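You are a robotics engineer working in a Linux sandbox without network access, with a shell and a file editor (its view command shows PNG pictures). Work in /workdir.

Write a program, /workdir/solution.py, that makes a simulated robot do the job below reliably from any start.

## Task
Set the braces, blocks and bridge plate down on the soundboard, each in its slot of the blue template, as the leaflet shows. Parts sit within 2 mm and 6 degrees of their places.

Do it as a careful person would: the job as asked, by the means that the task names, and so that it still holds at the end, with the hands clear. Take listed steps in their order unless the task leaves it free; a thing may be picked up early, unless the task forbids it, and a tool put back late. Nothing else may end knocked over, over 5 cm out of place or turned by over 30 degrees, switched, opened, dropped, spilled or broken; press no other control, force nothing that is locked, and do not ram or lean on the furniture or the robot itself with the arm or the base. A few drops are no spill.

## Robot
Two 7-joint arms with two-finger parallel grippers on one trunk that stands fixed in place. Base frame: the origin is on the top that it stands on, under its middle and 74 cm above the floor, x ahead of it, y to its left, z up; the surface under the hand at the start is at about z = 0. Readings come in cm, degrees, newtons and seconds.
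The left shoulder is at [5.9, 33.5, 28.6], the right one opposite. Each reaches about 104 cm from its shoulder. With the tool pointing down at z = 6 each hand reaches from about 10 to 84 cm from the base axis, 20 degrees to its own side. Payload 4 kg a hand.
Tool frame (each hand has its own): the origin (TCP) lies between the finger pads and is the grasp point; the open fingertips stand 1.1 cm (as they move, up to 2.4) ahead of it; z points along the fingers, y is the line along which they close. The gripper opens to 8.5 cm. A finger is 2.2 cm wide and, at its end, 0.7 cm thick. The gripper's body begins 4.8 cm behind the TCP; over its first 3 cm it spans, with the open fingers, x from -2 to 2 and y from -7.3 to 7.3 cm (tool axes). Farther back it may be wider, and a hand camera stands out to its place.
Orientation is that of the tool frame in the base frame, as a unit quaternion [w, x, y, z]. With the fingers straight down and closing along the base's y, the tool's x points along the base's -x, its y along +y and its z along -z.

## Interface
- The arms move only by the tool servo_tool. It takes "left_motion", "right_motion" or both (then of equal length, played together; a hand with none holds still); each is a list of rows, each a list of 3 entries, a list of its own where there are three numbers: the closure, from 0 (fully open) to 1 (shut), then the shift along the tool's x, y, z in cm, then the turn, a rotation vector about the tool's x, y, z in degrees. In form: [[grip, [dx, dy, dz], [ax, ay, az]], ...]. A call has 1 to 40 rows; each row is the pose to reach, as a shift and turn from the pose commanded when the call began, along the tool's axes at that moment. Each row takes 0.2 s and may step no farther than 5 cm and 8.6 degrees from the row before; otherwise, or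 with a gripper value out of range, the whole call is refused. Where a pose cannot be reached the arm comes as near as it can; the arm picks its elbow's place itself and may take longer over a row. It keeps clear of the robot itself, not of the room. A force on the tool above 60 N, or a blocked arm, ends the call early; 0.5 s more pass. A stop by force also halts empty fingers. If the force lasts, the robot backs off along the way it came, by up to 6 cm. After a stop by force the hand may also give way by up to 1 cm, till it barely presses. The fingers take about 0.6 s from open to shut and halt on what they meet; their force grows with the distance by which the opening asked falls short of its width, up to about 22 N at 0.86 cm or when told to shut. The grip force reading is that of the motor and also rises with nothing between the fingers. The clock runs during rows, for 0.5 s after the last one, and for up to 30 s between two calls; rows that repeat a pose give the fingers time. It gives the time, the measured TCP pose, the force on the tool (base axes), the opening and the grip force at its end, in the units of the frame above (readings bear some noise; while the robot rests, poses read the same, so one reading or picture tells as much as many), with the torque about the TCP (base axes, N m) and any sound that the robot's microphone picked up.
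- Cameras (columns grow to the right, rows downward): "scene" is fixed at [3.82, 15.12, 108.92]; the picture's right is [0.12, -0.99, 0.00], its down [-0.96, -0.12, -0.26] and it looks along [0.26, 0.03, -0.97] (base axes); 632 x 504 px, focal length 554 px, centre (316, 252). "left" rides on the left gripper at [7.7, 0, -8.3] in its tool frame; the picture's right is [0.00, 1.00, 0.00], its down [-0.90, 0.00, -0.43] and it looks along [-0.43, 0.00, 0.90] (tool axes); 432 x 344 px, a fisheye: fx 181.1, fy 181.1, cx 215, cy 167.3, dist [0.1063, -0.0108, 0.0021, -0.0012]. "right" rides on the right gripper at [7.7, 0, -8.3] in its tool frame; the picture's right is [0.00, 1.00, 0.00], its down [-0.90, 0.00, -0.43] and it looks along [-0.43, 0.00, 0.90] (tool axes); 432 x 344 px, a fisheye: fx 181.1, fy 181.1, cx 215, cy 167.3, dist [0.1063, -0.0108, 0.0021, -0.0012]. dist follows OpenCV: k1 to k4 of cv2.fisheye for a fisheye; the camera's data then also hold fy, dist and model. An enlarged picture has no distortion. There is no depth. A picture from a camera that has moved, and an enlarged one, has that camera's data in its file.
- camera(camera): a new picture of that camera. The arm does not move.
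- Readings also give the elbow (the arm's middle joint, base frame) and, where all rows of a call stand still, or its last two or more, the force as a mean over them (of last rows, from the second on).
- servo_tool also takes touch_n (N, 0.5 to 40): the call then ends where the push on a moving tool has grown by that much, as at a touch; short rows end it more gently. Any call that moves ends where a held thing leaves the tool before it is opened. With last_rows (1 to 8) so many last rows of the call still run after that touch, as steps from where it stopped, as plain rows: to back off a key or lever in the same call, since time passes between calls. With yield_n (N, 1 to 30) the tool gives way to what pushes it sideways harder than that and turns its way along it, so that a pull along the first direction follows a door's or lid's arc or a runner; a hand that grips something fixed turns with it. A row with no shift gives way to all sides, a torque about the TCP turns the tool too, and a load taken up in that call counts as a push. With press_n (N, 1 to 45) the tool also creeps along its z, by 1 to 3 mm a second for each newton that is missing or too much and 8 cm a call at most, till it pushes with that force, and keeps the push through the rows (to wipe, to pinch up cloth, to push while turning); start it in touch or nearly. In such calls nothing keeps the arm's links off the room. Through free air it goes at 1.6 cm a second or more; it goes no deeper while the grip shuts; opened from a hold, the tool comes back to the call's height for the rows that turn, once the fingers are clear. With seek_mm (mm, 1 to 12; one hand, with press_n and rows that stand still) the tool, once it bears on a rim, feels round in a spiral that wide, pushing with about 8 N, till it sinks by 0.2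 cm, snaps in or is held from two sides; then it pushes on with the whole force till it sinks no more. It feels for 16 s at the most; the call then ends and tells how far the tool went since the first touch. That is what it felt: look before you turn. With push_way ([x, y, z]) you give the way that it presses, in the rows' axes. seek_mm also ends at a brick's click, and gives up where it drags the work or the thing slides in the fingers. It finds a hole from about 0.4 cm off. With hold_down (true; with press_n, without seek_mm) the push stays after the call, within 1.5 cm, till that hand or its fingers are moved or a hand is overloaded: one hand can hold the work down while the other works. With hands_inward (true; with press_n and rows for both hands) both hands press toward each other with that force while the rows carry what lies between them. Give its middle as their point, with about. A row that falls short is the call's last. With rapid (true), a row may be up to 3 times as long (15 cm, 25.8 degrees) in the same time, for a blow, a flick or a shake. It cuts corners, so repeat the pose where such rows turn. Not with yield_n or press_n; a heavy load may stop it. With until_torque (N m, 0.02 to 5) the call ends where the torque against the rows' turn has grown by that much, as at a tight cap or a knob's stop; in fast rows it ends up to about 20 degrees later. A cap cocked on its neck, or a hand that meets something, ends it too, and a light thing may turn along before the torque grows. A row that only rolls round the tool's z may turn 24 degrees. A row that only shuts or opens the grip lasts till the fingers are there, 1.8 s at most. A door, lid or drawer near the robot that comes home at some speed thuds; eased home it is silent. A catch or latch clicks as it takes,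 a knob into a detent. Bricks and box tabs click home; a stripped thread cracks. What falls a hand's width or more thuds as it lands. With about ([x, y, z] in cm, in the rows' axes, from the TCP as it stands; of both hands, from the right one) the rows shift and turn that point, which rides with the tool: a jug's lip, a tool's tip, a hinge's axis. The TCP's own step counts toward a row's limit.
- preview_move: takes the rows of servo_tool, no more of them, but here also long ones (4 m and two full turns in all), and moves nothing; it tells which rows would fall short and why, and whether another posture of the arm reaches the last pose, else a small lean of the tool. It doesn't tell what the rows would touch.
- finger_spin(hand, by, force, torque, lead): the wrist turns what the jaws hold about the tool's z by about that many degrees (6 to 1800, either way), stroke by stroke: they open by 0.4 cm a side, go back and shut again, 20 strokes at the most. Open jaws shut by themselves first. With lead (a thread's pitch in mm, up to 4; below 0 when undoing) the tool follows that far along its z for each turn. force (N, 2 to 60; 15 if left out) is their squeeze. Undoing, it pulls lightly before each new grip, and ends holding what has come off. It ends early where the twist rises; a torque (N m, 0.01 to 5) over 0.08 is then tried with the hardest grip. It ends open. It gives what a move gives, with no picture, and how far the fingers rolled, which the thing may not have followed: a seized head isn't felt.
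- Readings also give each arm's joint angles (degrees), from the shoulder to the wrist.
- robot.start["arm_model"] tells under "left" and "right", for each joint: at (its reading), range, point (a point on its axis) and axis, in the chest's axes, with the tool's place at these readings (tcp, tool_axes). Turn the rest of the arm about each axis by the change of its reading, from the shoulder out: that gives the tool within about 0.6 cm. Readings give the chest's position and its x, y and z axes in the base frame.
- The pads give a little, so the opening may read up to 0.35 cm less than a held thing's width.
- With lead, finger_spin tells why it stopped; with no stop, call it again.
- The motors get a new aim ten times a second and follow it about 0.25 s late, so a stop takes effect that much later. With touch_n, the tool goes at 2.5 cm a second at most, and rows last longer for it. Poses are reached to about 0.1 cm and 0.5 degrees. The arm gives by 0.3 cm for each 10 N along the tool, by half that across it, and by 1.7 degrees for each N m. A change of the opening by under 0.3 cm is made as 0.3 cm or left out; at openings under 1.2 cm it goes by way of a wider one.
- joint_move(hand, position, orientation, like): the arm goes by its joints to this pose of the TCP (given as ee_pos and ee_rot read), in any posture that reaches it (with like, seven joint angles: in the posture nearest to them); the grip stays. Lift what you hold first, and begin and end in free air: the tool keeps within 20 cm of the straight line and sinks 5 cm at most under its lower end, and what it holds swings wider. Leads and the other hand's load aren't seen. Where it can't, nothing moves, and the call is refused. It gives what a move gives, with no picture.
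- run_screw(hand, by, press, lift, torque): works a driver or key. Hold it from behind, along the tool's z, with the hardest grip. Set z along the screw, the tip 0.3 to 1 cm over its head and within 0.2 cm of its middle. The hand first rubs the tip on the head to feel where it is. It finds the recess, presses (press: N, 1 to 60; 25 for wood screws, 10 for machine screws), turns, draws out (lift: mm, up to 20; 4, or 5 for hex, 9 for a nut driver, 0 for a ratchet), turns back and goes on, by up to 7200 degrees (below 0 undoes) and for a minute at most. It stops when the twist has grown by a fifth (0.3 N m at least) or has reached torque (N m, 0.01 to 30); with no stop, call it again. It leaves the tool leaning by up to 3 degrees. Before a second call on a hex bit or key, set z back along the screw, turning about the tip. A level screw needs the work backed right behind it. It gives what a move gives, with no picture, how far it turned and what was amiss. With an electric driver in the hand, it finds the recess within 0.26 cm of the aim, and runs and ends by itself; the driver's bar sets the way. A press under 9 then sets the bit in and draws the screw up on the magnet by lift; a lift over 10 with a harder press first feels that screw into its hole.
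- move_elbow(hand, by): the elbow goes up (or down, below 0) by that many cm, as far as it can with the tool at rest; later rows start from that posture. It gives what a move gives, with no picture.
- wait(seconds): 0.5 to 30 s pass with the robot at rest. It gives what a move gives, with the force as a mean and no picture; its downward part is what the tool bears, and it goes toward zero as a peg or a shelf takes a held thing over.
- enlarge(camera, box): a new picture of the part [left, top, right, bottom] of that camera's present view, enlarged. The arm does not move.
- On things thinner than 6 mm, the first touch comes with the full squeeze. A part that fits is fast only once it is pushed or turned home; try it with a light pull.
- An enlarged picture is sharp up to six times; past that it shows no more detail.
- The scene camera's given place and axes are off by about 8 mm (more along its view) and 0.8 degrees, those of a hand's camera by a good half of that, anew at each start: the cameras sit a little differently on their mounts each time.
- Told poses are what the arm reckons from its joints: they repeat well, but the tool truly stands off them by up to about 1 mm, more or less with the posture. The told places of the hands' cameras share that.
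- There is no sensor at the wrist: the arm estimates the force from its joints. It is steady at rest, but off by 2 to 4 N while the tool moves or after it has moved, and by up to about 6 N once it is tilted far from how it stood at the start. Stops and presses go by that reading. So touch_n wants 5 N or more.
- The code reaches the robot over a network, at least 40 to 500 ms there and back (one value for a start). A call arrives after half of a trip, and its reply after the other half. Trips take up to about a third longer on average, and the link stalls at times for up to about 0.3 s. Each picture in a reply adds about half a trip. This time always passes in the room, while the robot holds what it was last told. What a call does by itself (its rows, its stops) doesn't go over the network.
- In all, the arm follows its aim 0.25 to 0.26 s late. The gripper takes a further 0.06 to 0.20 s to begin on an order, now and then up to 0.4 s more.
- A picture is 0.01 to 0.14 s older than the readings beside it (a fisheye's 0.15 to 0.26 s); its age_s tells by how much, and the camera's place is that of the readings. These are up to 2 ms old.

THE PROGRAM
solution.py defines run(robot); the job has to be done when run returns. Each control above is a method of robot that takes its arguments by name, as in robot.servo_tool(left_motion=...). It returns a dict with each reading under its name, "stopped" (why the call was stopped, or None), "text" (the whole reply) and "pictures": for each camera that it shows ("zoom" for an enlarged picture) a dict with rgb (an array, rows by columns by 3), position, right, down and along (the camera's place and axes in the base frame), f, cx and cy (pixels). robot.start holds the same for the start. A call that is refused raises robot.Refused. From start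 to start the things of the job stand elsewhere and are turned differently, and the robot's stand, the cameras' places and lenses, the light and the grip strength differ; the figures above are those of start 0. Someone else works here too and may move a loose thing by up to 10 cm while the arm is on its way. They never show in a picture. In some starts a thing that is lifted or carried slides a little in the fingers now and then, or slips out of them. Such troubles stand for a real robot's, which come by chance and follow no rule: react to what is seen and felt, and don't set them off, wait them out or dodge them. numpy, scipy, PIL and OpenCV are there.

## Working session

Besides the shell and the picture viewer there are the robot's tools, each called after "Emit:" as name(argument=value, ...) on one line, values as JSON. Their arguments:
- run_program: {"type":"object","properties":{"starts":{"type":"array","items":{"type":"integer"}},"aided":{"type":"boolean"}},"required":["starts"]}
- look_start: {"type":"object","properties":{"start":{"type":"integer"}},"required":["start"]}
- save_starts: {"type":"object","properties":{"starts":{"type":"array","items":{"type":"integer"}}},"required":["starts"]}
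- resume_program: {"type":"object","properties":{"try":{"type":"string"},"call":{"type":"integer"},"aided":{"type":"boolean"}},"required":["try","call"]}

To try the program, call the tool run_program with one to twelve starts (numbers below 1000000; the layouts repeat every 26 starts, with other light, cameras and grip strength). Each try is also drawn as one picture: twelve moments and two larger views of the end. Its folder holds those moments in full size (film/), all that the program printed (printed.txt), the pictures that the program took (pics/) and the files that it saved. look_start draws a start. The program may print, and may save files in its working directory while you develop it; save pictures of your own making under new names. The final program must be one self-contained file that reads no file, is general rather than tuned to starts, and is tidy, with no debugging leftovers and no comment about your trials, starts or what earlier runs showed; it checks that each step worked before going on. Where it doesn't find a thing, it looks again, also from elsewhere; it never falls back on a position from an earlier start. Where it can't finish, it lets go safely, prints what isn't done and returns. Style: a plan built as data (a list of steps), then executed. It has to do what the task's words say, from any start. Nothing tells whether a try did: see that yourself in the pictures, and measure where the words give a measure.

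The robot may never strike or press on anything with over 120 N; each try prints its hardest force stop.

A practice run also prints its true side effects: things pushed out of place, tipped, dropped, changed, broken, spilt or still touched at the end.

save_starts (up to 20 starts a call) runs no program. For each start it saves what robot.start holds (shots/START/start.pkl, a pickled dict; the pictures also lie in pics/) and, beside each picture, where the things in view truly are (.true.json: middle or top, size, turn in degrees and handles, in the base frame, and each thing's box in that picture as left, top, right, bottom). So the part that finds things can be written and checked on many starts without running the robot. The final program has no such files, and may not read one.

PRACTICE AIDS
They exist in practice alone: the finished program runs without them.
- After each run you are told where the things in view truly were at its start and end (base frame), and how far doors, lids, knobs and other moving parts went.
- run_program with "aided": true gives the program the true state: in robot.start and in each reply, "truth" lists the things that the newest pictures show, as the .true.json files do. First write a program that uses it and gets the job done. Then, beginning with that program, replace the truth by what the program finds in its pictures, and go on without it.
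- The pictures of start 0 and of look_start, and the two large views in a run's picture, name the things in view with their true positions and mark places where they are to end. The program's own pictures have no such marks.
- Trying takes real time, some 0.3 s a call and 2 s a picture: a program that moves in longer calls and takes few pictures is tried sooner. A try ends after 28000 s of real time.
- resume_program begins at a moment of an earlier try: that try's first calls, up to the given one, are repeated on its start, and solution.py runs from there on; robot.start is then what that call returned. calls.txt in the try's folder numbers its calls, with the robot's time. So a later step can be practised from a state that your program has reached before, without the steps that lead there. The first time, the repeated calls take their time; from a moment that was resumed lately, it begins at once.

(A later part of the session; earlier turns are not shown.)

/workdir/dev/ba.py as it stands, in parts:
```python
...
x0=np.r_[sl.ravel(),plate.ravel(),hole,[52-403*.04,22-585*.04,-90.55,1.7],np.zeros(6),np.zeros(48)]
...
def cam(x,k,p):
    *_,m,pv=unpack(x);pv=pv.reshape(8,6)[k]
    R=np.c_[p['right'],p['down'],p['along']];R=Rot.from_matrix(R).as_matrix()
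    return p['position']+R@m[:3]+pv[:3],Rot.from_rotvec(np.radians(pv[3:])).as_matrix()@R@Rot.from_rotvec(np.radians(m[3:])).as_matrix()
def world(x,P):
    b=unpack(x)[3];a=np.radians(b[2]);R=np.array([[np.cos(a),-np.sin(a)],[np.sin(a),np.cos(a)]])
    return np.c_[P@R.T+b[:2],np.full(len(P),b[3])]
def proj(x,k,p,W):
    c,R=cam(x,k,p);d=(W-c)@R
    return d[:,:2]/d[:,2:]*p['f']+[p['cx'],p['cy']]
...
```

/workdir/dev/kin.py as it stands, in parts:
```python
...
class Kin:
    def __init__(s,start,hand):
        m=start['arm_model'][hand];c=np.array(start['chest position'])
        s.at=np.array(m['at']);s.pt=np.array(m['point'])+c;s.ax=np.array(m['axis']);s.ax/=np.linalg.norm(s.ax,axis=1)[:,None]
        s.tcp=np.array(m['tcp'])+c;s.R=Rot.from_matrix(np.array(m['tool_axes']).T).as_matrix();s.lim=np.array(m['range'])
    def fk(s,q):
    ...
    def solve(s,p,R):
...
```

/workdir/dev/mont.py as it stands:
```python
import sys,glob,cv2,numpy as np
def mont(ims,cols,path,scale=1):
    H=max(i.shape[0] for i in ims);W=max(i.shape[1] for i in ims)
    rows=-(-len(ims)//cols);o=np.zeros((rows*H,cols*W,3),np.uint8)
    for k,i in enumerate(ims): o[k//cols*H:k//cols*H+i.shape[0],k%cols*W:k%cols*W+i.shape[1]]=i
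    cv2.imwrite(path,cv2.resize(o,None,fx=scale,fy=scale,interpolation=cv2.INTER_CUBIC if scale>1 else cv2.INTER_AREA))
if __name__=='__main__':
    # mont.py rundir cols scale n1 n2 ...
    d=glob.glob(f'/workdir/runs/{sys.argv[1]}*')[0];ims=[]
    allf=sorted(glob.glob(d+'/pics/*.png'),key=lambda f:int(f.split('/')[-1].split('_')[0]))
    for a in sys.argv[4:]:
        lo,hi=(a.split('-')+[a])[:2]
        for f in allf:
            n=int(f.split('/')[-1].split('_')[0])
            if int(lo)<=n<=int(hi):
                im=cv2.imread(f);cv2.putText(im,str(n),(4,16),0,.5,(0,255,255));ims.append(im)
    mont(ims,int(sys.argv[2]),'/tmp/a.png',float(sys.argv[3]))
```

Emit:
run_program(starts=[3], aided=true)

```text
start 3: the program ran to its end; ended at 60 s after 40 calls; force stops 1, the hardest at 60 N; side effects: none; picture: runs/009_start3/film.png
truly, at the start (base frame, cm): wide cross brace middle [35.2, 26.4, 0.8], turned 4.0 degrees; slim cross brace middle [39.7, 23.1, 0.8], turned 0.0 degrees; transverse bar middle [39.5, 17.9, 0.9], turned 0.0 degrees; long tone bar middle [37.3, 12.2, 0.7], turned 17.0 degrees; short tone bar middle [16.6, 39.5, 0.7], turned -30.0 degrees; short brace middle [23.9, 31.8, 0.7], turned -123.0 degrees; short brace middle [56.8, 32.3, 0.7], turned 150.0 degrees; short brace middle [18.2, 11.6, 0.7], turned 155.0 degrees; short brace middle [50.7, 7.7, 0.7], turned 148.0 degrees; short brace middle [33.0, 40.5, 0.7], turned -37.0 degrees; short brace middle [56.2, 36.7, 0.7], turned -104.0 degrees; neck block middle [11.2, 1.7, 2.5], turned 87.0 degrees; tail block middle [5.3, 20.6, 2.5], turned 105.0 degrees; bridge plate middle [40.3, 32.7, 1.1], turned -94.0 degrees; plate rest middle [40.3, 32.7, 0.4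], turned -94.0 degrees; leaflet middle [64.1, 2.3, 13.3], turned -90.0 degrees
truly, at the end (base frame, cm): wide cross brace middle [35.2, 26.4, 0.8], turned 4.0 degrees; slim cross brace middle [39.7, 23.1, 0.8], turned 0.0 degrees; transverse bar middle [39.5, 17.9, 0.9], turned 0.0 degrees; long tone bar middle [37.3, 12.2, 0.7], turned 17.0 degrees; short tone bar middle [16.6, 39.5, 0.7], turned -30.0 degrees; short brace middle [23.9, 31.8, 0.7], turned -123.0 degrees; short brace middle [56.8, 32.3, 0.7], turned 150.0 degrees; short brace middle [18.2, 11.6, 0.7], turned 155.0 degrees; short brace middle [50.7, 7.7, 0.7], turned 148.0 degrees; short brace middle [33.0, 40.5, 0.7], turned -37.0 degrees; short brace middle [56.2, 36.7, 0.7], turned -104.0 degrees; neck block middle [11.2, 1.7, 2.5], turned 87.0 degrees; tail block middle [5.3, 20.6, 2.5], turned 105.0 degrees; bridge plate middle [40.3, 32.7, 1.1], turned -94.0 degrees; cream coil middle [29.5, -38.2, 0.7], turned -90.0 degrees; black coil middle [23.9, -38.2, 0.7], turned -90.0 degrees
by [-11.0, 11.0, 0.0] degrees about the base axes)
  preview [6, 0, 3] right hand would fall short: row 1 (row 1: the arm would meet the robot's body; short by 3.2 cm and 0.0 degrees; no clear posture reaches the last pose from here)
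right [20, 15, 15] [  73.59   34.43    0.     89.05   -0.     56.52 -163.6 ] [74.4, 34.4, 1.2, 89.2, -0.7, 56.4, -162.9] 54.5
  preview [6, 18, 3] every row is in reach
  preview [6, 20, 3] every row is in reach
  preview [6, 22, 3] every row is in reach
  preview [6, 24, 3] right hand would fall short: row 1 (row 1: the arm would meet the robot's body; short by 3.5 cm and 0.0 degrees; no clear posture reaches the last pose from here; it does with the tool turned by [11.0, 11.0, 0.0] degrees about the base axes)
  preview [6, 26, 3] right hand would fall short: row 1 (row 1: the arm would meet the other arm; short by 6.2 cm and 0.0 degrees; no clear posture reaches the last pose from here; it does with the tool turned by [21.0, 21.0, 0.0] degrees about the base axes)
  preview [6, 22, 3] every row is in reach
  preview [6, 24, 3] right hand would fall short: row 1 (row 1: the arm would meet the robot's body; short by 1.3 cm and 12.0 degrees; no clear posture reaches the last pose from here; it does with the tool turned by [11.0, 9.0, 4.0] degrees about the base axes)
  preview [6, 26, 3] right hand would fall short: row 1 (row 1: the arm would meet the robot's body; short by 2.9 cm and 24.0 degrees; no clear posture reaches the last pose from here; it does with the tool turned by [15.0, 0.0, 0.0] degrees about the base axes)
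  preview [6, 27, 3] right hand would fall short: row 1 (row 1: the arm would meet the robot's body; short by 3.4 cm and 28.0 degrees; no clear posture reaches the last pose from here)
  preview [6, 28, 3] right hand would fall short: row 1 (row 1: the arm would meet the other arm; short by 4.7 cm and 37.0 degrees; no clear posture reaches the last pose from here)
right [30, -25, 25] [  18.17   -3.42    0.    121.17   -0.01   62.25 -108.18] [24.7, -3.9, 6.4, 121.5, 0.3, 62.1, -108.4] 58.8
left [30, 33, 15] [ -0.23  23.63   0.   116.37   0.11  65.01   0.16] [-13.9, -9.9, -5.5, 89.7, 3.9, 97.1, 39.5] 60.0
  preview [20, 33, 3] every row is in reach
  preview [18, 33, 3] every row is in reach
  preview [16, 33, 3] every row is in reach
  preview [14, 33, 3] every row is in reach
  preview [13, 33, 3] every row is in reach
  preview [12, 33, 3] every row is in reach
  preview [11, 33, 3] every row is in reach
```

```bash
cd /workdir; cat runs/009*/printed.txt
```

```text
right [35, -20, 15] [ 23.94  14.75   0.   123.16  -0.    42.08 156.06] [25.3, 14.6, 1.8, 123.3, -0.8, 42.1, 156.8] 2.8
['stopped', 'text', 'taken', 'truth', 'pictures']
taken
right [35, -20, 15] [  23.94   14.75    0.    123.16   -0.     42.08 -113.94] [25.0, 14.6, 1.3, 123.4, -0.4, 41.8, -113.3] 17.3
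right [40, -10, 30] [  33.91   14.79    0.     90.55   -0.     74.66 -123.92] [33.7, 14.7, -0.4, 90.7, 0.2, 74.5, -123.9] 21.3
[24.2, 15.4, -12.8, 90.1, 3.5, 74.9, -47.4] [16.3, -29.0, 69.2] 24.1
[14.1, 16.9, -26.4, 89.7, 7.6, 75.3, 28.7] [17.79, -30.68, 68.88] 26.7
[3.2, 19.6, -42.4, 89.6, 13.4, 75.9, 102.9] [19.69, -32.9, 68.38] 29.3
left [30, 40, 45] [-16.61  -8.08   0.    87.62   0.   100.47  46.61] [-15.0, -11.5, -4.0, 89.3, 2.5, 98.8, 42.0] 38.4
right [20, 0, 15] [  66.81   19.14    0.    116.27   -0.     44.58 -156.81] [69.0, 19.0, 2.8, 116.5, -1.2, 44.4, -155.4] 52.1
  preview [14, 0, 3] every row is in reach
  preview [12, 0, 3] every row is in reach
  preview [10, 0, 3] every row is in reach
  preview [8, 0, 3] right hand would fall short: row 1 (row 1: the arm would meet the robot's body; short by 1.5 cm and 0.0 degrees; no clear posture reaches the last pose from here; it does with the tool turned by [-11.0, 11.0, 0.0] degrees about the base axes)
  preview [6, 0, 3] right hand would fall short: row 1 (row 1: the arm would meet the robot's body; short by 3.2 cm and 0.0 degrees; no clear posture reaches the last pose from here)
right [20, 15, 15] [  73.59   34.43    0.     89.05   -0.     56.52 -163.6 ] [74.4, 34.4, 1.2, 89.2, -0.7, 56.4, -162.9] 54.5
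  preview [6, 18, 3] every row is in reach
  preview [6, 20, 3] every row is in reach
  preview [6, 22, 3] every row is in reach
  preview [6, 24, 3] right hand would fall short: row 1 (row 1: the arm would meet the robot's body; short by 3.5 cm and 0.0 degrees; no clear posture reaches the last pose from here; it does with the tool turned by [11.0, 11.0, 0.0] degrees about the base axes)
  preview [6, 26, 3] right hand would fall short: row 1 (row 1: the arm would meet the other arm; short by 6.2 cm and 0.0 degrees; no clear posture reaches the last pose from here; it does with the tool turned by [21.0, 21.0, 0.0] degrees about the base axes)
  preview [6, 22, 3] every row is in reach
  preview [6, 24, 3] right hand would fall short: row 1 (row 1: the arm would meet the robot's body; short by 1.3 cm and 12.0 degrees; no clear posture reaches the last pose from here; it does with the tool turned by [11.0, 9.0, 4.0] degrees about the base axes)
  preview [6, 26, 3] right hand would fall short: row 1 (row 1: the arm would meet the robot's body; short by 2.9 cm and 24.0 degrees; no clear posture reaches the last pose from here; it does with the tool turned by [15.0, 0.0, 0.0] degrees about the base axes)
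  preview [6, 27, 3] right hand would fall short: row 1 (row 1: the arm would meet the robot's body; short by 3.4 cm and 28.0 degrees; no clear posture reaches the last pose from here)
  preview [6, 28, 3] right hand would fall short: row 1 (row 1: the arm would meet the other arm; short by 4.7 cm and 37.0 degrees; no clear posture reaches the last pose from here)
right [30, -25, 25] [  18.17   -3.42    0.    121.17   -0.01   62.25 -108.18] [24.7, -3.9, 6.4, 121.5, 0.3, 62.1, -108.4] 58.8
left [30, 33, 15] [ -0.23  23.63   0.   116.37   0.11  65.01   0.16] [-13.9, -9.9, -5.5, 89.7, 3.9, 97.1, 39.5] 60.0
  preview [20, 33, 3] every row is in reach
  preview [18, 33, 3] every row is in reach
  preview [16, 33, 3] every row is in reach
  preview [14, 33, 3] every row is in reach
  preview [13, 33, 3] every row is in reach
  preview [12, 33, 3] every row is in reach
  preview [11, 33, 3] every row is in reach
```

```bash
cd /workdir; mkdir -p src; cat > src/10_geometry.py <<'E'
"""Braces a guitar soundboard: every part goes into its slot of the blue template.

Lengths are in cm, angles in degrees; a pose is a 4 x 4 matrix in the base frame.
The hand cameras are calibrated on the template, the parts are found by colour and
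measured by their edges, and each one is lined up with its slot as the camera sees both.
"""
import itertools
from dataclasses import dataclass, field

import cv2
import numpy as np
from scipy.spatial.transform import Rotation


# ---------------------------------------------------------------- geometry

def rot(turn):
    """The rotation matrix of a rotation vector."""
    return cv2.Rodrigues(np.radians(np.asarray(turn, float)))[0]


def turn_of(matrix):
    """The rotation vector of a rotation matrix or a pose."""
    return Rotation.from_matrix(matrix[:3, :3]).as_rotvec(degrees=True)


def pose(shift=(0, 0, 0), turn=(0, 0, 0)):
    out = np.eye(4)
    out[:3, :3], out[:3, 3] = rot(turn), shift
    return out


def flat(x, y, z, yaw):
    return pose((x, y, z), (0, 0, yaw))


def from_axes(origin, axes):
    out = np.eye(4)
    out[:3, :3], out[:3, 3] = Rotation.from_matrix(np.transpose(axes)).as_matrix(), origin
    return out


def inv(frame):
    out = np.eye(4)
    out[:3, :3], out[:3, 3] = frame[:3, :3].T, -frame[:3, 3] @ frame[:3, :3]
    return out


def move(frame, points):
    return np.asarray(points) @ frame[:3, :3].T + frame[:3, 3]


def local(frame, points):
    return (np.asarray(points) - frame[:3, 3]) @ frame[:3, :3]


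def shifted(frame, shift):
    return pose(shift) @ frame


def raised(frame, by):
    return shifted(frame, (0, 0, by))


def heading(vector):
    return np.degrees(np.arctan2(vector[1], vector[0]))


def wrap(angle, period=360):
    return (angle + period / 2) % period - period / 2


def unit(vectors):
    return vectors / np.maximum(np.linalg.norm(vectors, axis=-1, keepdims=True), 1e-9)


def gap_between(a, b):
    """How far two poses are apart: distance and angle."""
    return np.linalg.norm(a[:3, 3] - b[:3, 3]), np.linalg.norm(turn_of(inv(a) @ b))


def robust_fit(errors, start, spread, scale, rounds=4):
    """Gauss-Newton on errors(x), with outliers weighed down and a prior of `spread` about zero."""
    x = np.array(start, float)
    first = errors(x)
    slopes = np.array([(errors(x + 1e-4 * step) - first) / 1e-4 for step in np.eye(len(x))]).T
    prior = np.diag(1 / np.square(spread))
    for _ in range(rounds):
        miss = errors(x)
        weight = 1 / (scale ** 2 + miss ** 2)
        x -= np.linalg.solve(slopes.T @ (slopes * weight[:, None]) + prior,
                             slopes.T @ (weight * miss) + prior @ x)
    return x


POINTING_DOWN = pose(turn=(0, 180, 0))
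HALF_TURN = pose(turn=(0, 0, 180))
E
cat > src/30_arm.py <<'E'


# ---------------------------------------------------------------- the robot's shape

FULL_OPENING = 8.5
EYE = from_axes((7.7, 0, -8.27), [(0, 1, 0), (-0.902, 0, -0.431), (-0.431, 0, 0.902)])


def tip_reach(opening):
    """How far the fingertips stand ahead of the TCP: they swing on a parallel linkage."""
    return np.sqrt(5.715 ** 2 - (opening / 2 - 0.49) ** 2) - 3.265


def beads(a, b, radius, spacing=None):
    """Spheres (x, y, z, radius) along a line."""
    count = int(np.linalg.norm(np.subtract(b, a)) / (spacing or radius * 0.7)) + 2
    return np.c_[np.linspace(a, b, count), np.full(count, radius)]


def hand_shape(opening):
    """Spheres that fill the gripper and its cameras, in the tool frame."""
    half, tip = opening / 2, tip_reach(opening)
    swing = np.arcsin(3.76 / 5.715) - np.arcsin((half - 0.49) / 5.715) - np.radians(6.8)
    knuckle = (3.06 + 3.17 * np.cos(swing), -8.35 + 3.17 * np.sin(swing))
    joint = (half + 2.55, tip - 5.1)
    finger = [beads((-1.0, half + out, tip - up), (1.0, half + out, tip - up), 0.1, 0.5)
              for out in (0.1, 0.65) for up in (0.1, 0.7, 1.3, 1.9)]
    for x in (-0.6, 0.6):
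        finger += [beads((x, half + 0.8, tip - 2.6), (x, *joint), 0.8),
                   beads((x, *joint), (x, *knuckle), 0.85),
                   beads((x, *knuckle), (x, 3.06, -8.35), 0.8),
                   beads((2 * x, half + 0.8, tip - 3.6), (2 * x, 1.3, -7.7), 0.8, 1.2)]
    finger = np.vstack(finger)
    return np.vstack([finger, finger * (1, -1, 1, 1),
                      beads((0, -1.8, -6.8), (0, 1.8, -6.8), 2.0),
                      beads((0, 0, -10.5), (0, 0, -17), 4.0),
                      beads((5.0, -3, -15.5), (5.0, 3, -15.5), 2.3),
                      beads((4.0, 0, -11.5), (7.0, 0, -10.5), 1.2),
                      [(8.3, 0, -9.5, 2.2)]])


class Chain:
    """The joints of one arm."""

    def __init__(self, model, chest):
        self.zero = np.array(model["at"], float)
        self.points = move(chest, model["point"])
        self.axes = unit(np.array(model["axis"]) @ chest[:3, :3].T)
        self.tool = chest @ from_axes(model["tcp"], model["tool_axes"])
        self.range = np.array(model["range"], float)
        self.shoulder = np.r_[self.points[0, :2], self.points[1, 2]]
        self.upper, self.fore = (np.linalg.norm(self.points[a] - self.points[a + 2]) for a in (1, 3))
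        self.hand = np.linalg.norm(self.tool[:3, 3] - self.points[5])

    def forward(self, angles):
        """The tool's pose, and a point and the axis of each joint."""
        frame, points, axes = np.eye(4), [], []
        for point, axis, by in zip(self.points, self.axes, angles - self.zero):
            points.append(move(frame, point))
            axes.append(frame[:3, :3] @ axis)
            step = pose(turn=axis * by)
            step[:3, 3] = point - step[:3, :3] @ point
            frame = frame @ step
        return frame @ self.tool, np.array(points), np.array(axes)

    def room(self, angles):
        """The least distance of a joint from the end of its range."""
        return min((angles - self.range[:, 0]).min(), (self.range[:, 1] - angles).min())

    def follow(self, goal, angles):
        """The posture next to `angles`, with the same swivel, that puts the tool at `goal`."""
        angles, free = np.array(angles, float), [0, 1, 3, 4, 5, 6]
        for _ in range(25):
            tool, points, axes = self.forward(angles)
            miss = np.r_[goal[:3, 3] - tool[:3, 3], np.radians(turn_of(goal @ inv(tool))) * 30]
            if np.linalg.norm(miss) < 0.05:
                return angles
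            slopes = np.c_[np.cross(axes, tool[:3, 3] - points), axes * 30].T[:, free]
            step = np.degrees(slopes.T @ np.linalg.solve(slopes @ slopes.T + np.eye(6), miss))
            angles[free] += step * min(1, 30 / abs(step).max())
        return None

    def posture(self, goal, swivel=0):
        """An elbow-up posture for `goal` within the joints' ranges, or None."""
        reach = goal[:3, 3] - self.hand * goal[:3, 2] - self.shoulder
        span = np.linalg.norm(reach)
        cosine = (span ** 2 - self.upper ** 2 - self.fore ** 2) / (2 * self.upper * self.fore)
        if not np.cos(np.radians(self.range[3, 1])) < cosine < 0.995:
            return None
        bend = np.degrees(np.arccos(cosine))
        lift = np.degrees(np.arcsin(reach[2] / span) + np.arccos(
            (span ** 2 + self.upper ** 2 - self.fore ** 2) / (2 * span * self.upper)))
        angles = np.array([heading(reach) * self.axes[0, 2], 90 - lift, swivel, bend, 0, 90 + lift - bend, 0])
        angles[6] = heading((inv(self.forward(angles)[0]) @ goal)[:2, 0])
        angles = self.follow(goal, angles)
        if angles is None:
            return None
        angles = wrap(angles)
        return angles if self.room(angles) > 1 else None

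    def column(self):
        """Spheres of the arm's fixed foot."""
        foot = self.shoulder * (1, 1, 0)
        return np.vstack([beads(foot, foot + (0, 0, 17), 4.8, 1.5),
                          beads(foot - (2.5, 0, 0), foot - (2.5, 0, -9), 4.2, 2),
                          beads(foot + (0, 0, 21), self.shoulder, 6.0)])

    def links(self, points):
        """Spheres of the upper arm, forearm and wrist, given the joints' points."""
        return np.vstack([beads((points[1] + 2 * points[3]) / 3, points[3], 6.3),
                          beads(points[3], points[5], 5.0), beads(points[5], points[6], 4.8)])


def placed(frame, spheres):
    return np.c_[move(frame, spheres[:, :3]), spheres[:, 3]]


CAMERA_POST = np.vstack([beads((0, 0, 0), (0, 0, 8), 5.2, 2), beads((-8, 0, 10), (5.5, 0, 10), 3.0),
                         beads((0, 0, 12), (-22, 0, 100), 3.0)])
E
cat > dev/build.sh <<'E'
cd /workdir; cat src/[0-9]*.py > solution.py
E
sh dev/build.sh; cat > dev/ov.py <<'E'
import sys,pickle;sys.path[:0]=['/workdir','/workdir/dev']
from solution import *
from mont import mont
log=pickle.load(open('runs/009_start3/log.pkl','rb'));st=pickle.load(open('shots/3/start.pkl','rb'))
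ch=Chain(st['arm_model']['right'],from_axes(st['chest position'],st['chest axes']))
o=[];o2=[]
for p,r in log:
    t,pts,_=ch.forward(np.array(r['right_joint angles']))
    S=np.vstack([placed(t,hand_shape(r['right_gripper_width'])),ch.links(pts),ch.column(),CAMERA_POST])
    d=(S[:,:3]-p['position'])@np.c_[p['right'],p['down'],p['along']]
    im=cv2.convertScaleAbs(p['rgb'][:,:,::-1],alpha=1.5);m=np.zeros(im.shape[:2],np.uint8)
    for (x,y,z),s in zip(d,S): cv2.circle(m,(int(p['cx']+p['f']*x/z),int(p['cy']+p['f']*y/z)),int(p['f']*s[3]/z),255,-1)
    im[cv2.Canny(m,50,100)>0]=(0,255,0);o.append(im)
mont(o,3,'/tmp/a.png')
E
python3 dev/ov.py
```

```text
(no output)
```

View /tmp/a.png

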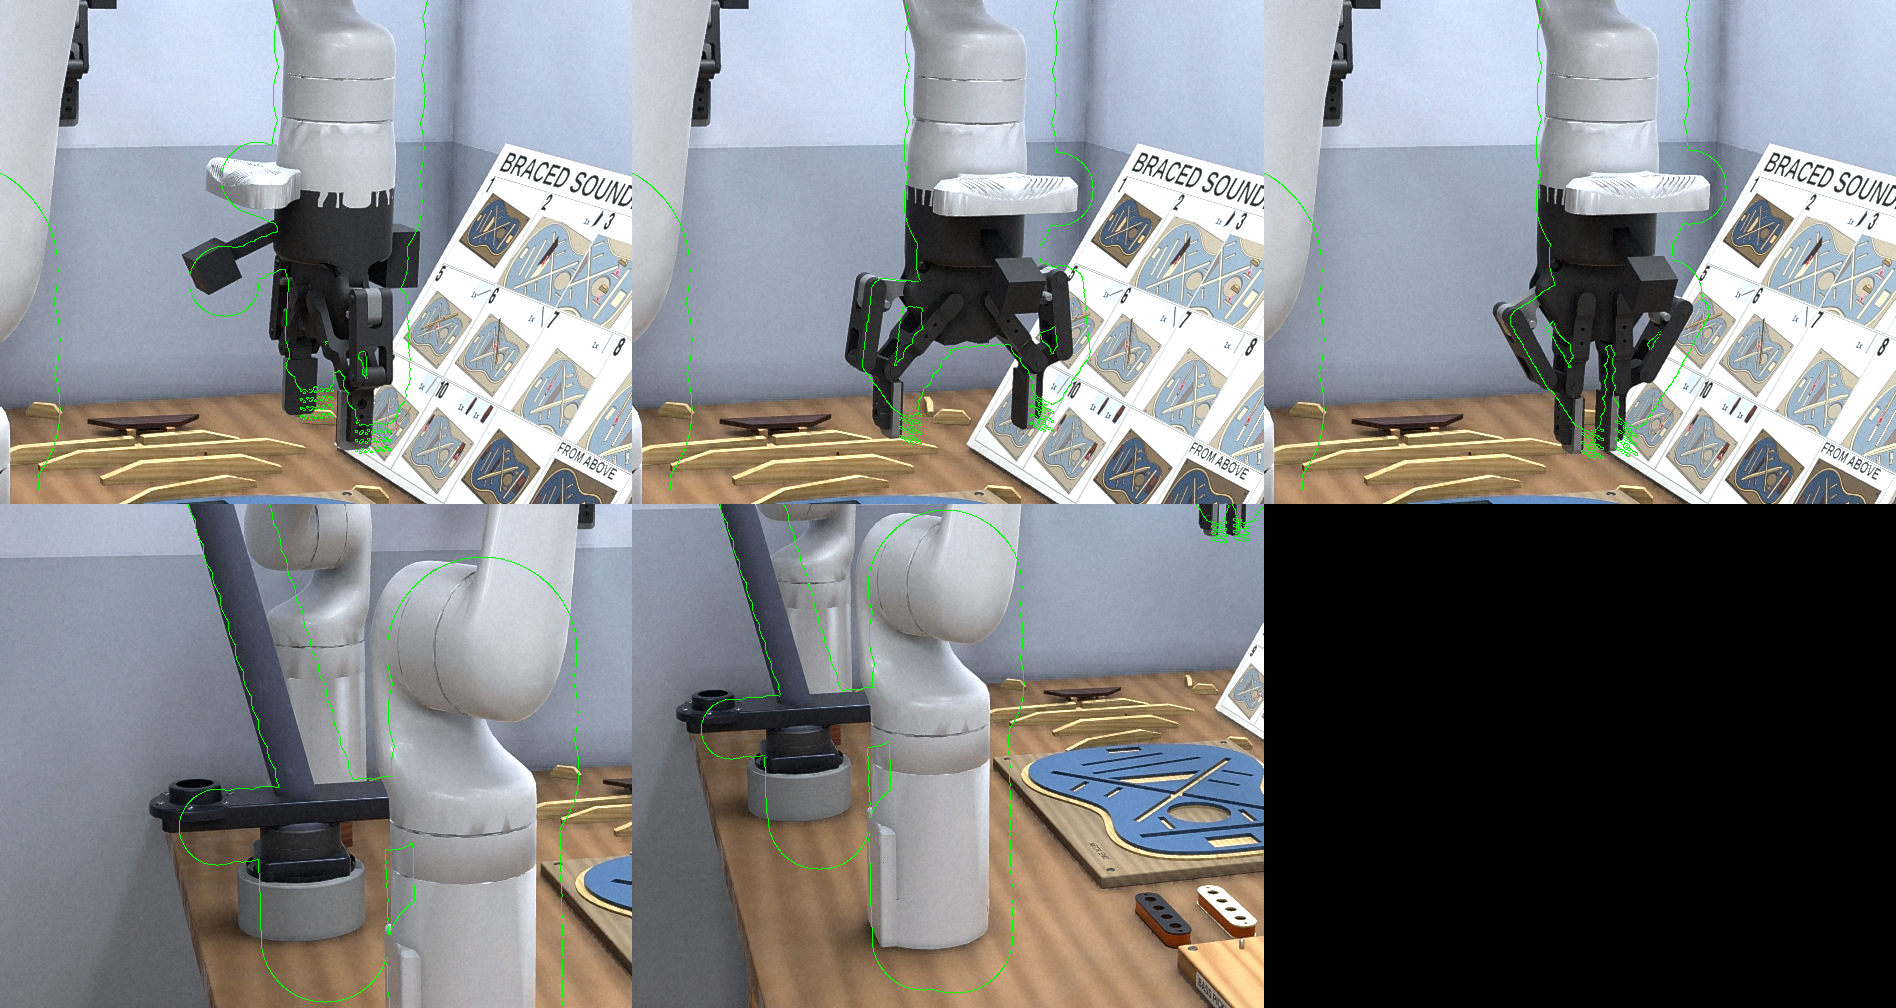

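```bash
cd /workdir; cat > dev/outline.py <<'E'
import re
src=open('dev/ba.py').read().split("x=x0.copy()")[0];exec(src)
from scipy.interpolate import CubicSpline
x=pickle.load(open('/tmp/ba.pkl','rb'))
th=np.radians(np.arange(0,360,1.));c=np.array([-3,0]);D=np.c_[np.cos(th),np.sin(th)]
rs=np.arange(22,5,-.01);out=[]
for k,p in views:
    P=(c+D[:,None]*rs[None,:,None]).reshape(-1,2);uv=proj(x,k,p,world(x,P)).reshape(len(th),len(rs),2).astype('f4')
    col=cv2.remap(p['rgb'].astype('f4'),uv[...,0],uv[...,1],cv2.INTER_LINEAR);g=col[...,2]-.55*col[...,0]
    blue=(col[...,2]>col[...,0]*1.15)&(col[...,2]>60);ok=(uv.min(-1)>2)&(uv.max(-1)<429);row=np.full(len(th),np.nan)
    cpos=cam(x,k,p)[0]
    for i in range(len(th)):
        j=np.argmax(blue[i])
        if j<30 or j>len(rs)-40 or not ok[i,j-30:j+30].all():continue
        if col[i,j-28:j-18,0].mean()<1.3*col[i,j-28:j-18,2].mean():continue
        hi=g[i,j+15:j+25].mean();lo=g[i,j-28:j-18].mean();jj=j-20+np.argmax(g[i,j-20:j+20]>(hi+lo)/2);row[i]=rs[jj]+.005
    out.append(row)
r=np.nanmedian(out,0);print(np.nanmedian(abs(np.array(out)-r)),np.nanmax(abs(r[1:]-r[:0:-1])))
half=np.r_[r[0],np.nanmean([r[1:180],r[:180:-1]],0),r[180]];P=c+D[:181]*half[:,None]
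def curve(k):
    pts=np.r_[k,k[-2::-1]*[1,-1]];return CubicSpline(np.arange(len(pts)),pts,bc_type='periodic')(np.linspace(0,len(pts)-1,3000))
s=np.r_[0,np.cumsum(np.linalg.norm(np.diff(P,axis=0),axis=1))]
for n in (12,15,18):
    k0=np.c_[[np.interp(np.linspace(0,s[-1],n),s,P[:,j]) for j in(0,1)]].T
    def f(z):
        k=k0+z.reshape(-1,2);k[[0,-1],1]=0;C=curve(k);a=np.unwrap(np.arctan2(C[:1500,1],C[:1500,0]+3));return np.r_[np.interp(th[:181],a,np.linalg.norm(C[:1500]-c,axis=1))-half,z*.01]
    z=least_squares(f,np.zeros(2*n));k=k0+z.x.reshape(-1,2);k[[0,-1],1]=0;print(n,np.std(z.fun[:181]),abs(z.fun[:181]).max(),[tuple(map(float,np.round(a,2))) for a in k])
E
python3 dev/outline.py 2>&1 | grep -v Warn
```

```text
0.020000000000003126 2.8350000000004414
12 0.15290401684495017 1.29715501886972 [(13.07, 0.0), (13.9, 4.01), (15.75, 1.85), (14.58, 7.63), (8.45, 9.4), (2.97, 8.38), (-1.9, 10.2), (-6.39, 12.35), (-11.87, 12.01), (-15.64, 8.65), (-17.21, 3.96), (-17.18, 0.0)]
15 0.15253340538102814 1.2899164864129453 [(13.07, 0.0), (13.73, 3.02), (15.75, 2.08), (15.21, 6.55), (12.57, 9.03), (8.8, 9.47), (4.35, 8.51), (0.52, 8.93), (-3.23, 11.0), (-6.92, 12.45), (-11.01, 12.28), (-14.55, 10.16), (-16.66, 6.37), (-17.28, 2.96), (-17.18, 0.0)]
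18 0.1491286198655342 1.1587188492268332 [(13.12, 0.0), (13.45, 2.47), (15.9, 2.58), (15.7, 4.06), (15.05, 7.12), (12.04, 9.21), (8.78, 9.46), (5.41, 8.73), (2.16, 8.47), (-1.09, 9.73), (-4.02, 11.44), (-7.19, 12.49), (-10.59, 12.39), (-13.7, 10.95), (-15.73, 8.47), (-17.06, 5.04), (-17.22, 1.89), (-17.25, 0.0)]
```

```bash
cd /workdir; ls; ls src dev runs shots | head -100; cat src/10_geometry.py; cat src/30_arm.py
```

```text
dev
pics
runs
shots
solution.py
src
start0
dev:
__pycache__
ba.py
build.sh
kin.py
mont.py
outline.py
ov.py
rect.py
side.py
top.py

runs:
002_start1
004_start0
005_start0
006_start0
007_start0
008_start0
009_start3

shots:
0
1
10
11
12
13
14
15
16
17
18
19
2
20
21
22
23
24
25
3
4
5
6
7
8
9

src:
10_geometry.py
30_arm.py
"""Braces a guitar soundboard: every part goes into its slot of the blue template.

Lengths are in cm, angles in degrees; a pose is a 4 x 4 matrix in the base frame.
The hand cameras are calibrated on the template, the parts are found by colour and
measured by their edges, and each one is lined up with its slot as the camera sees both.
"""
import itertools
from dataclasses import dataclass, field

import cv2
import numpy as np
from scipy.spatial.transform import Rotation


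# ---------------------------------------------------------------- geometry

def rot(turn):
    """The rotation matrix of a rotation vector."""
    return cv2.Rodrigues(np.radians(np.asarray(turn, float)))[0]


def turn_of(matrix):
    """The rotation vector of a rotation matrix or a pose."""
    return Rotation.from_matrix(matrix[:3, :3]).as_rotvec(degrees=True)


def pose(shift=(0, 0, 0), turn=(0, 0, 0)):
    out = np.eye(4)
    out[:3, :3], out[:3, 3] = rot(turn), shift
    return out


def flat(x, y, z, yaw):
    return pose((x, y, z), (0, 0, yaw))


def from_axes(origin, axes):
    out = np.eye(4)
    out[:3, :3], out[:3, 3] = Rotation.from_matrix(np.transpose(axes)).as_matrix(), origin
    return out


def inv(frame):
    out = np.eye(4)
    out[:3, :3], out[:3, 3] = frame[:3, :3].T, -frame[:3, 3] @ frame[:3, :3]
    return out


def move(frame, points):
    return np.asarray(points) @ frame[:3, :3].T + frame[:3, 3]


def local(frame, points):
    return (np.asarray(points) - frame[:3, 3]) @ frame[:3, :3]


def shifted(frame, shift):
    return pose(shift) @ frame


def raised(frame, by):
    return shifted(frame, (0, 0, by))


def heading(vector):
    return np.degrees(np.arctan2(vector[1], vector[0]))


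def wrap(angle, period=360):
    return (angle + period / 2) % period - period / 2


def unit(vectors):
    return vectors / np.maximum(np.linalg.norm(vectors, axis=-1, keepdims=True), 1e-9)


def gap_between(a, b):
    """How far two poses are apart: distance and angle."""
    return np.linalg.norm(a[:3, 3] - b[:3, 3]), np.linalg.norm(turn_of(inv(a) @ b))


def robust_fit(errors, start, spread, scale, rounds=4):
    """Gauss-Newton on errors(x), with outliers weighed down and a prior of `spread` about zero."""
    x = np.array(start, float)
    first = errors(x)
    slopes = np.array([(errors(x + 1e-4 * step) - first) / 1e-4 for step in np.eye(len(x))]).T
    prior = np.diag(1 / np.square(spread))
    for _ in range(rounds):
        miss = errors(x)
        weight = 1 / (scale ** 2 + miss ** 2)
        x -= np.linalg.solve(slopes.T @ (slopes * weight[:, None]) + prior,
                             slopes.T @ (weight * miss) + prior @ x)
    return x


POINTING_DOWN = pose(turn=(0, 180, 0))
HALF_TURN = pose(turn=(0, 0, 180))


# ---------------------------------------------------------------- the robot's shape

FULL_OPENING = 8.5
EYE = from_axes((7.7, 0, -8.27), [(0, 1, 0), (-0.902, 0, -0.431), (-0.431, 0, 0.902)])


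def tip_reach(opening):
    """How far the fingertips stand ahead of the TCP: they swing on a parallel linkage."""
    return np.sqrt(5.715 ** 2 - (opening / 2 - 0.49) ** 2) - 3.265


def beads(a, b, radius, spacing=None):
    """Spheres (x, y, z, radius) along a line."""
    count = int(np.linalg.norm(np.subtract(b, a)) / (spacing or radius * 0.7)) + 2
    return np.c_[np.linspace(a, b, count), np.full(count, radius)]


def hand_shape(opening):
    """Spheres that fill the gripper and its cameras, in the tool frame."""
    half, tip = opening / 2, tip_reach(opening)
    swing = np.arcsin(3.76 / 5.715) - np.arcsin((half - 0.49) / 5.715) - np.radians(6.8)
    knuckle = (3.06 + 3.17 * np.cos(swing), -8.35 + 3.17 * np.sin(swing))
    joint = (half + 2.55, tip - 5.1)
    finger = [beads((-1.0, half + out, tip - up), (1.0, half + out, tip - up), 0.1, 0.5)
              for out in (0.1, 0.65) for up in (0.1, 0.7, 1.3, 1.9)]
    for x in (-0.6, 0.6):
        finger += [beads((x, half + 0.8, tip - 2.6), (x, *joint), 0.8),
                   beads((x, *joint), (x, *knuckle), 0.85),
                   beads((x, *knuckle), (x, 3.06, -8.35), 0.8),
                   beads((2 * x, half + 0.8, tip - 3.6), (2 * x, 1.3, -7.7), 0.8, 1.2)]
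    finger = np.vstack(finger)
    return np.vstack([finger, finger * (1, -1, 1, 1),
                      beads((0, -1.8, -6.8), (0, 1.8, -6.8), 2.0),
                      beads((0, 0, -10.5), (0, 0, -17), 4.0),
                      beads((5.0, -3, -15.5), (5.0, 3, -15.5), 2.3),
                      beads((4.0, 0, -11.5), (7.0, 0, -10.5), 1.2),
                      [(8.3, 0, -9.5, 2.2)]])


class Chain:
    """The joints of one arm."""

    def __init__(self, model, chest):
        self.zero = np.array(model["at"], float)
        self.points = move(chest, model["point"])
        self.axes = unit(np.array(model["axis"]) @ chest[:3, :3].T)
        self.tool = chest @ from_axes(model["tcp"], model["tool_axes"])
        self.range = np.array(model["range"], float)
        self.shoulder = np.r_[self.points[0, :2], self.points[1, 2]]
        self.upper, self.fore = (np.linalg.norm(self.points[a] - self.points[a + 2]) for a in (1, 3))
        self.hand = np.linalg.norm(self.tool[:3, 3] - self.points[5])

    def forward(self, angles):
        """The tool's pose, and a point and the axis of each joint."""
        frame, points, axes = np.eye(4), [], []
        for point, axis, by in zip(self.points, self.axes, angles - self.zero):
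            points.append(move(frame, point))
            axes.append(frame[:3, :3] @ axis)
            step = pose(turn=axis * by)
            step[:3, 3] = point - step[:3, :3] @ point
            frame = frame @ step
        return frame @ self.tool, np.array(points), np.array(axes)

    def room(self, angles):
        """The least distance of a joint from the end of its range."""
        return min((angles - self.range[:, 0]).min(), (self.range[:, 1] - angles).min())

    def follow(self, goal, angles):
        """The posture next to `angles`, with the same swivel, that puts the tool at `goal`."""
        angles, free = np.array(angles, float), [0, 1, 3, 4, 5, 6]
        for _ in range(25):
            tool, points, axes = self.forward(angles)
            miss = np.r_[goal[:3, 3] - tool[:3, 3], np.radians(turn_of(goal @ inv(tool))) * 30]
            if np.linalg.norm(miss) < 0.05:
                return angles
            slopes = np.c_[np.cross(axes, tool[:3, 3] - points), axes * 30].T[:, free]
            step = np.degrees(slopes.T @ np.linalg.solve(slopes @ slopes.T + np.eye(6), miss))
            angles[free] += step * min(1, 30 / abs(step).max())
        return None

    def posture(self, goal, swivel=0):
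        """An elbow-up posture for `goal` within the joints' ranges, or None."""
        reach = goal[:3, 3] - self.hand * goal[:3, 2] - self.shoulder
        span = np.linalg.norm(reach)
        cosine = (span ** 2 - self.upper ** 2 - self.fore ** 2) / (2 * self.upper * self.fore)
        if not np.cos(np.radians(self.range[3, 1])) < cosine < 0.995:
            return None
        bend = np.degrees(np.arccos(cosine))
        lift = np.degrees(np.arcsin(reach[2] / span) + np.arccos(
            (span ** 2 + self.upper ** 2 - self.fore ** 2) / (2 * span * self.upper)))
        angles = np.array([heading(reach) * self.axes[0, 2], 90 - lift, swivel, bend, 0, 90 + lift - bend, 0])
        angles[6] = heading((inv(self.forward(angles)[0]) @ goal)[:2, 0])
        angles = self.follow(goal, angles)
        if angles is None:
            return None
        angles = wrap(angles)
        return angles if self.room(angles) > 1 else None

    def column(self):
        """Spheres of the arm's fixed foot."""
        foot = self.shoulder * (1, 1, 0)
        return np.vstack([beads(foot, foot + (0, 0, 17), 4.8, 1.5),
                          beads(foot - (2.5, 0, 0), foot - (2.5, 0, -9), 4.2, 2),
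                          beads(foot + (0, 0, 21), self.shoulder, 6.0)])

    def links(self, points):
        """Spheres of the upper arm, forearm and wrist, given the joints' points."""
        return np.vstack([beads((points[1] + 2 * points[3]) / 3, points[3], 6.3),
                          beads(points[3], points[5], 5.0), beads(points[5], points[6], 4.8)])


def placed(frame, spheres):
    return np.c_[move(frame, spheres[:, :3]), spheres[:, 3]]


CAMERA_POST = np.vstack([beads((0, 0, 0), (0, 0, 8), 5.2, 2), beads((-8, 0, 10), (5.5, 0, 10), 3.0),
                         beads((0, 0, 12), (-22, 0, 100), 3.0)])
```

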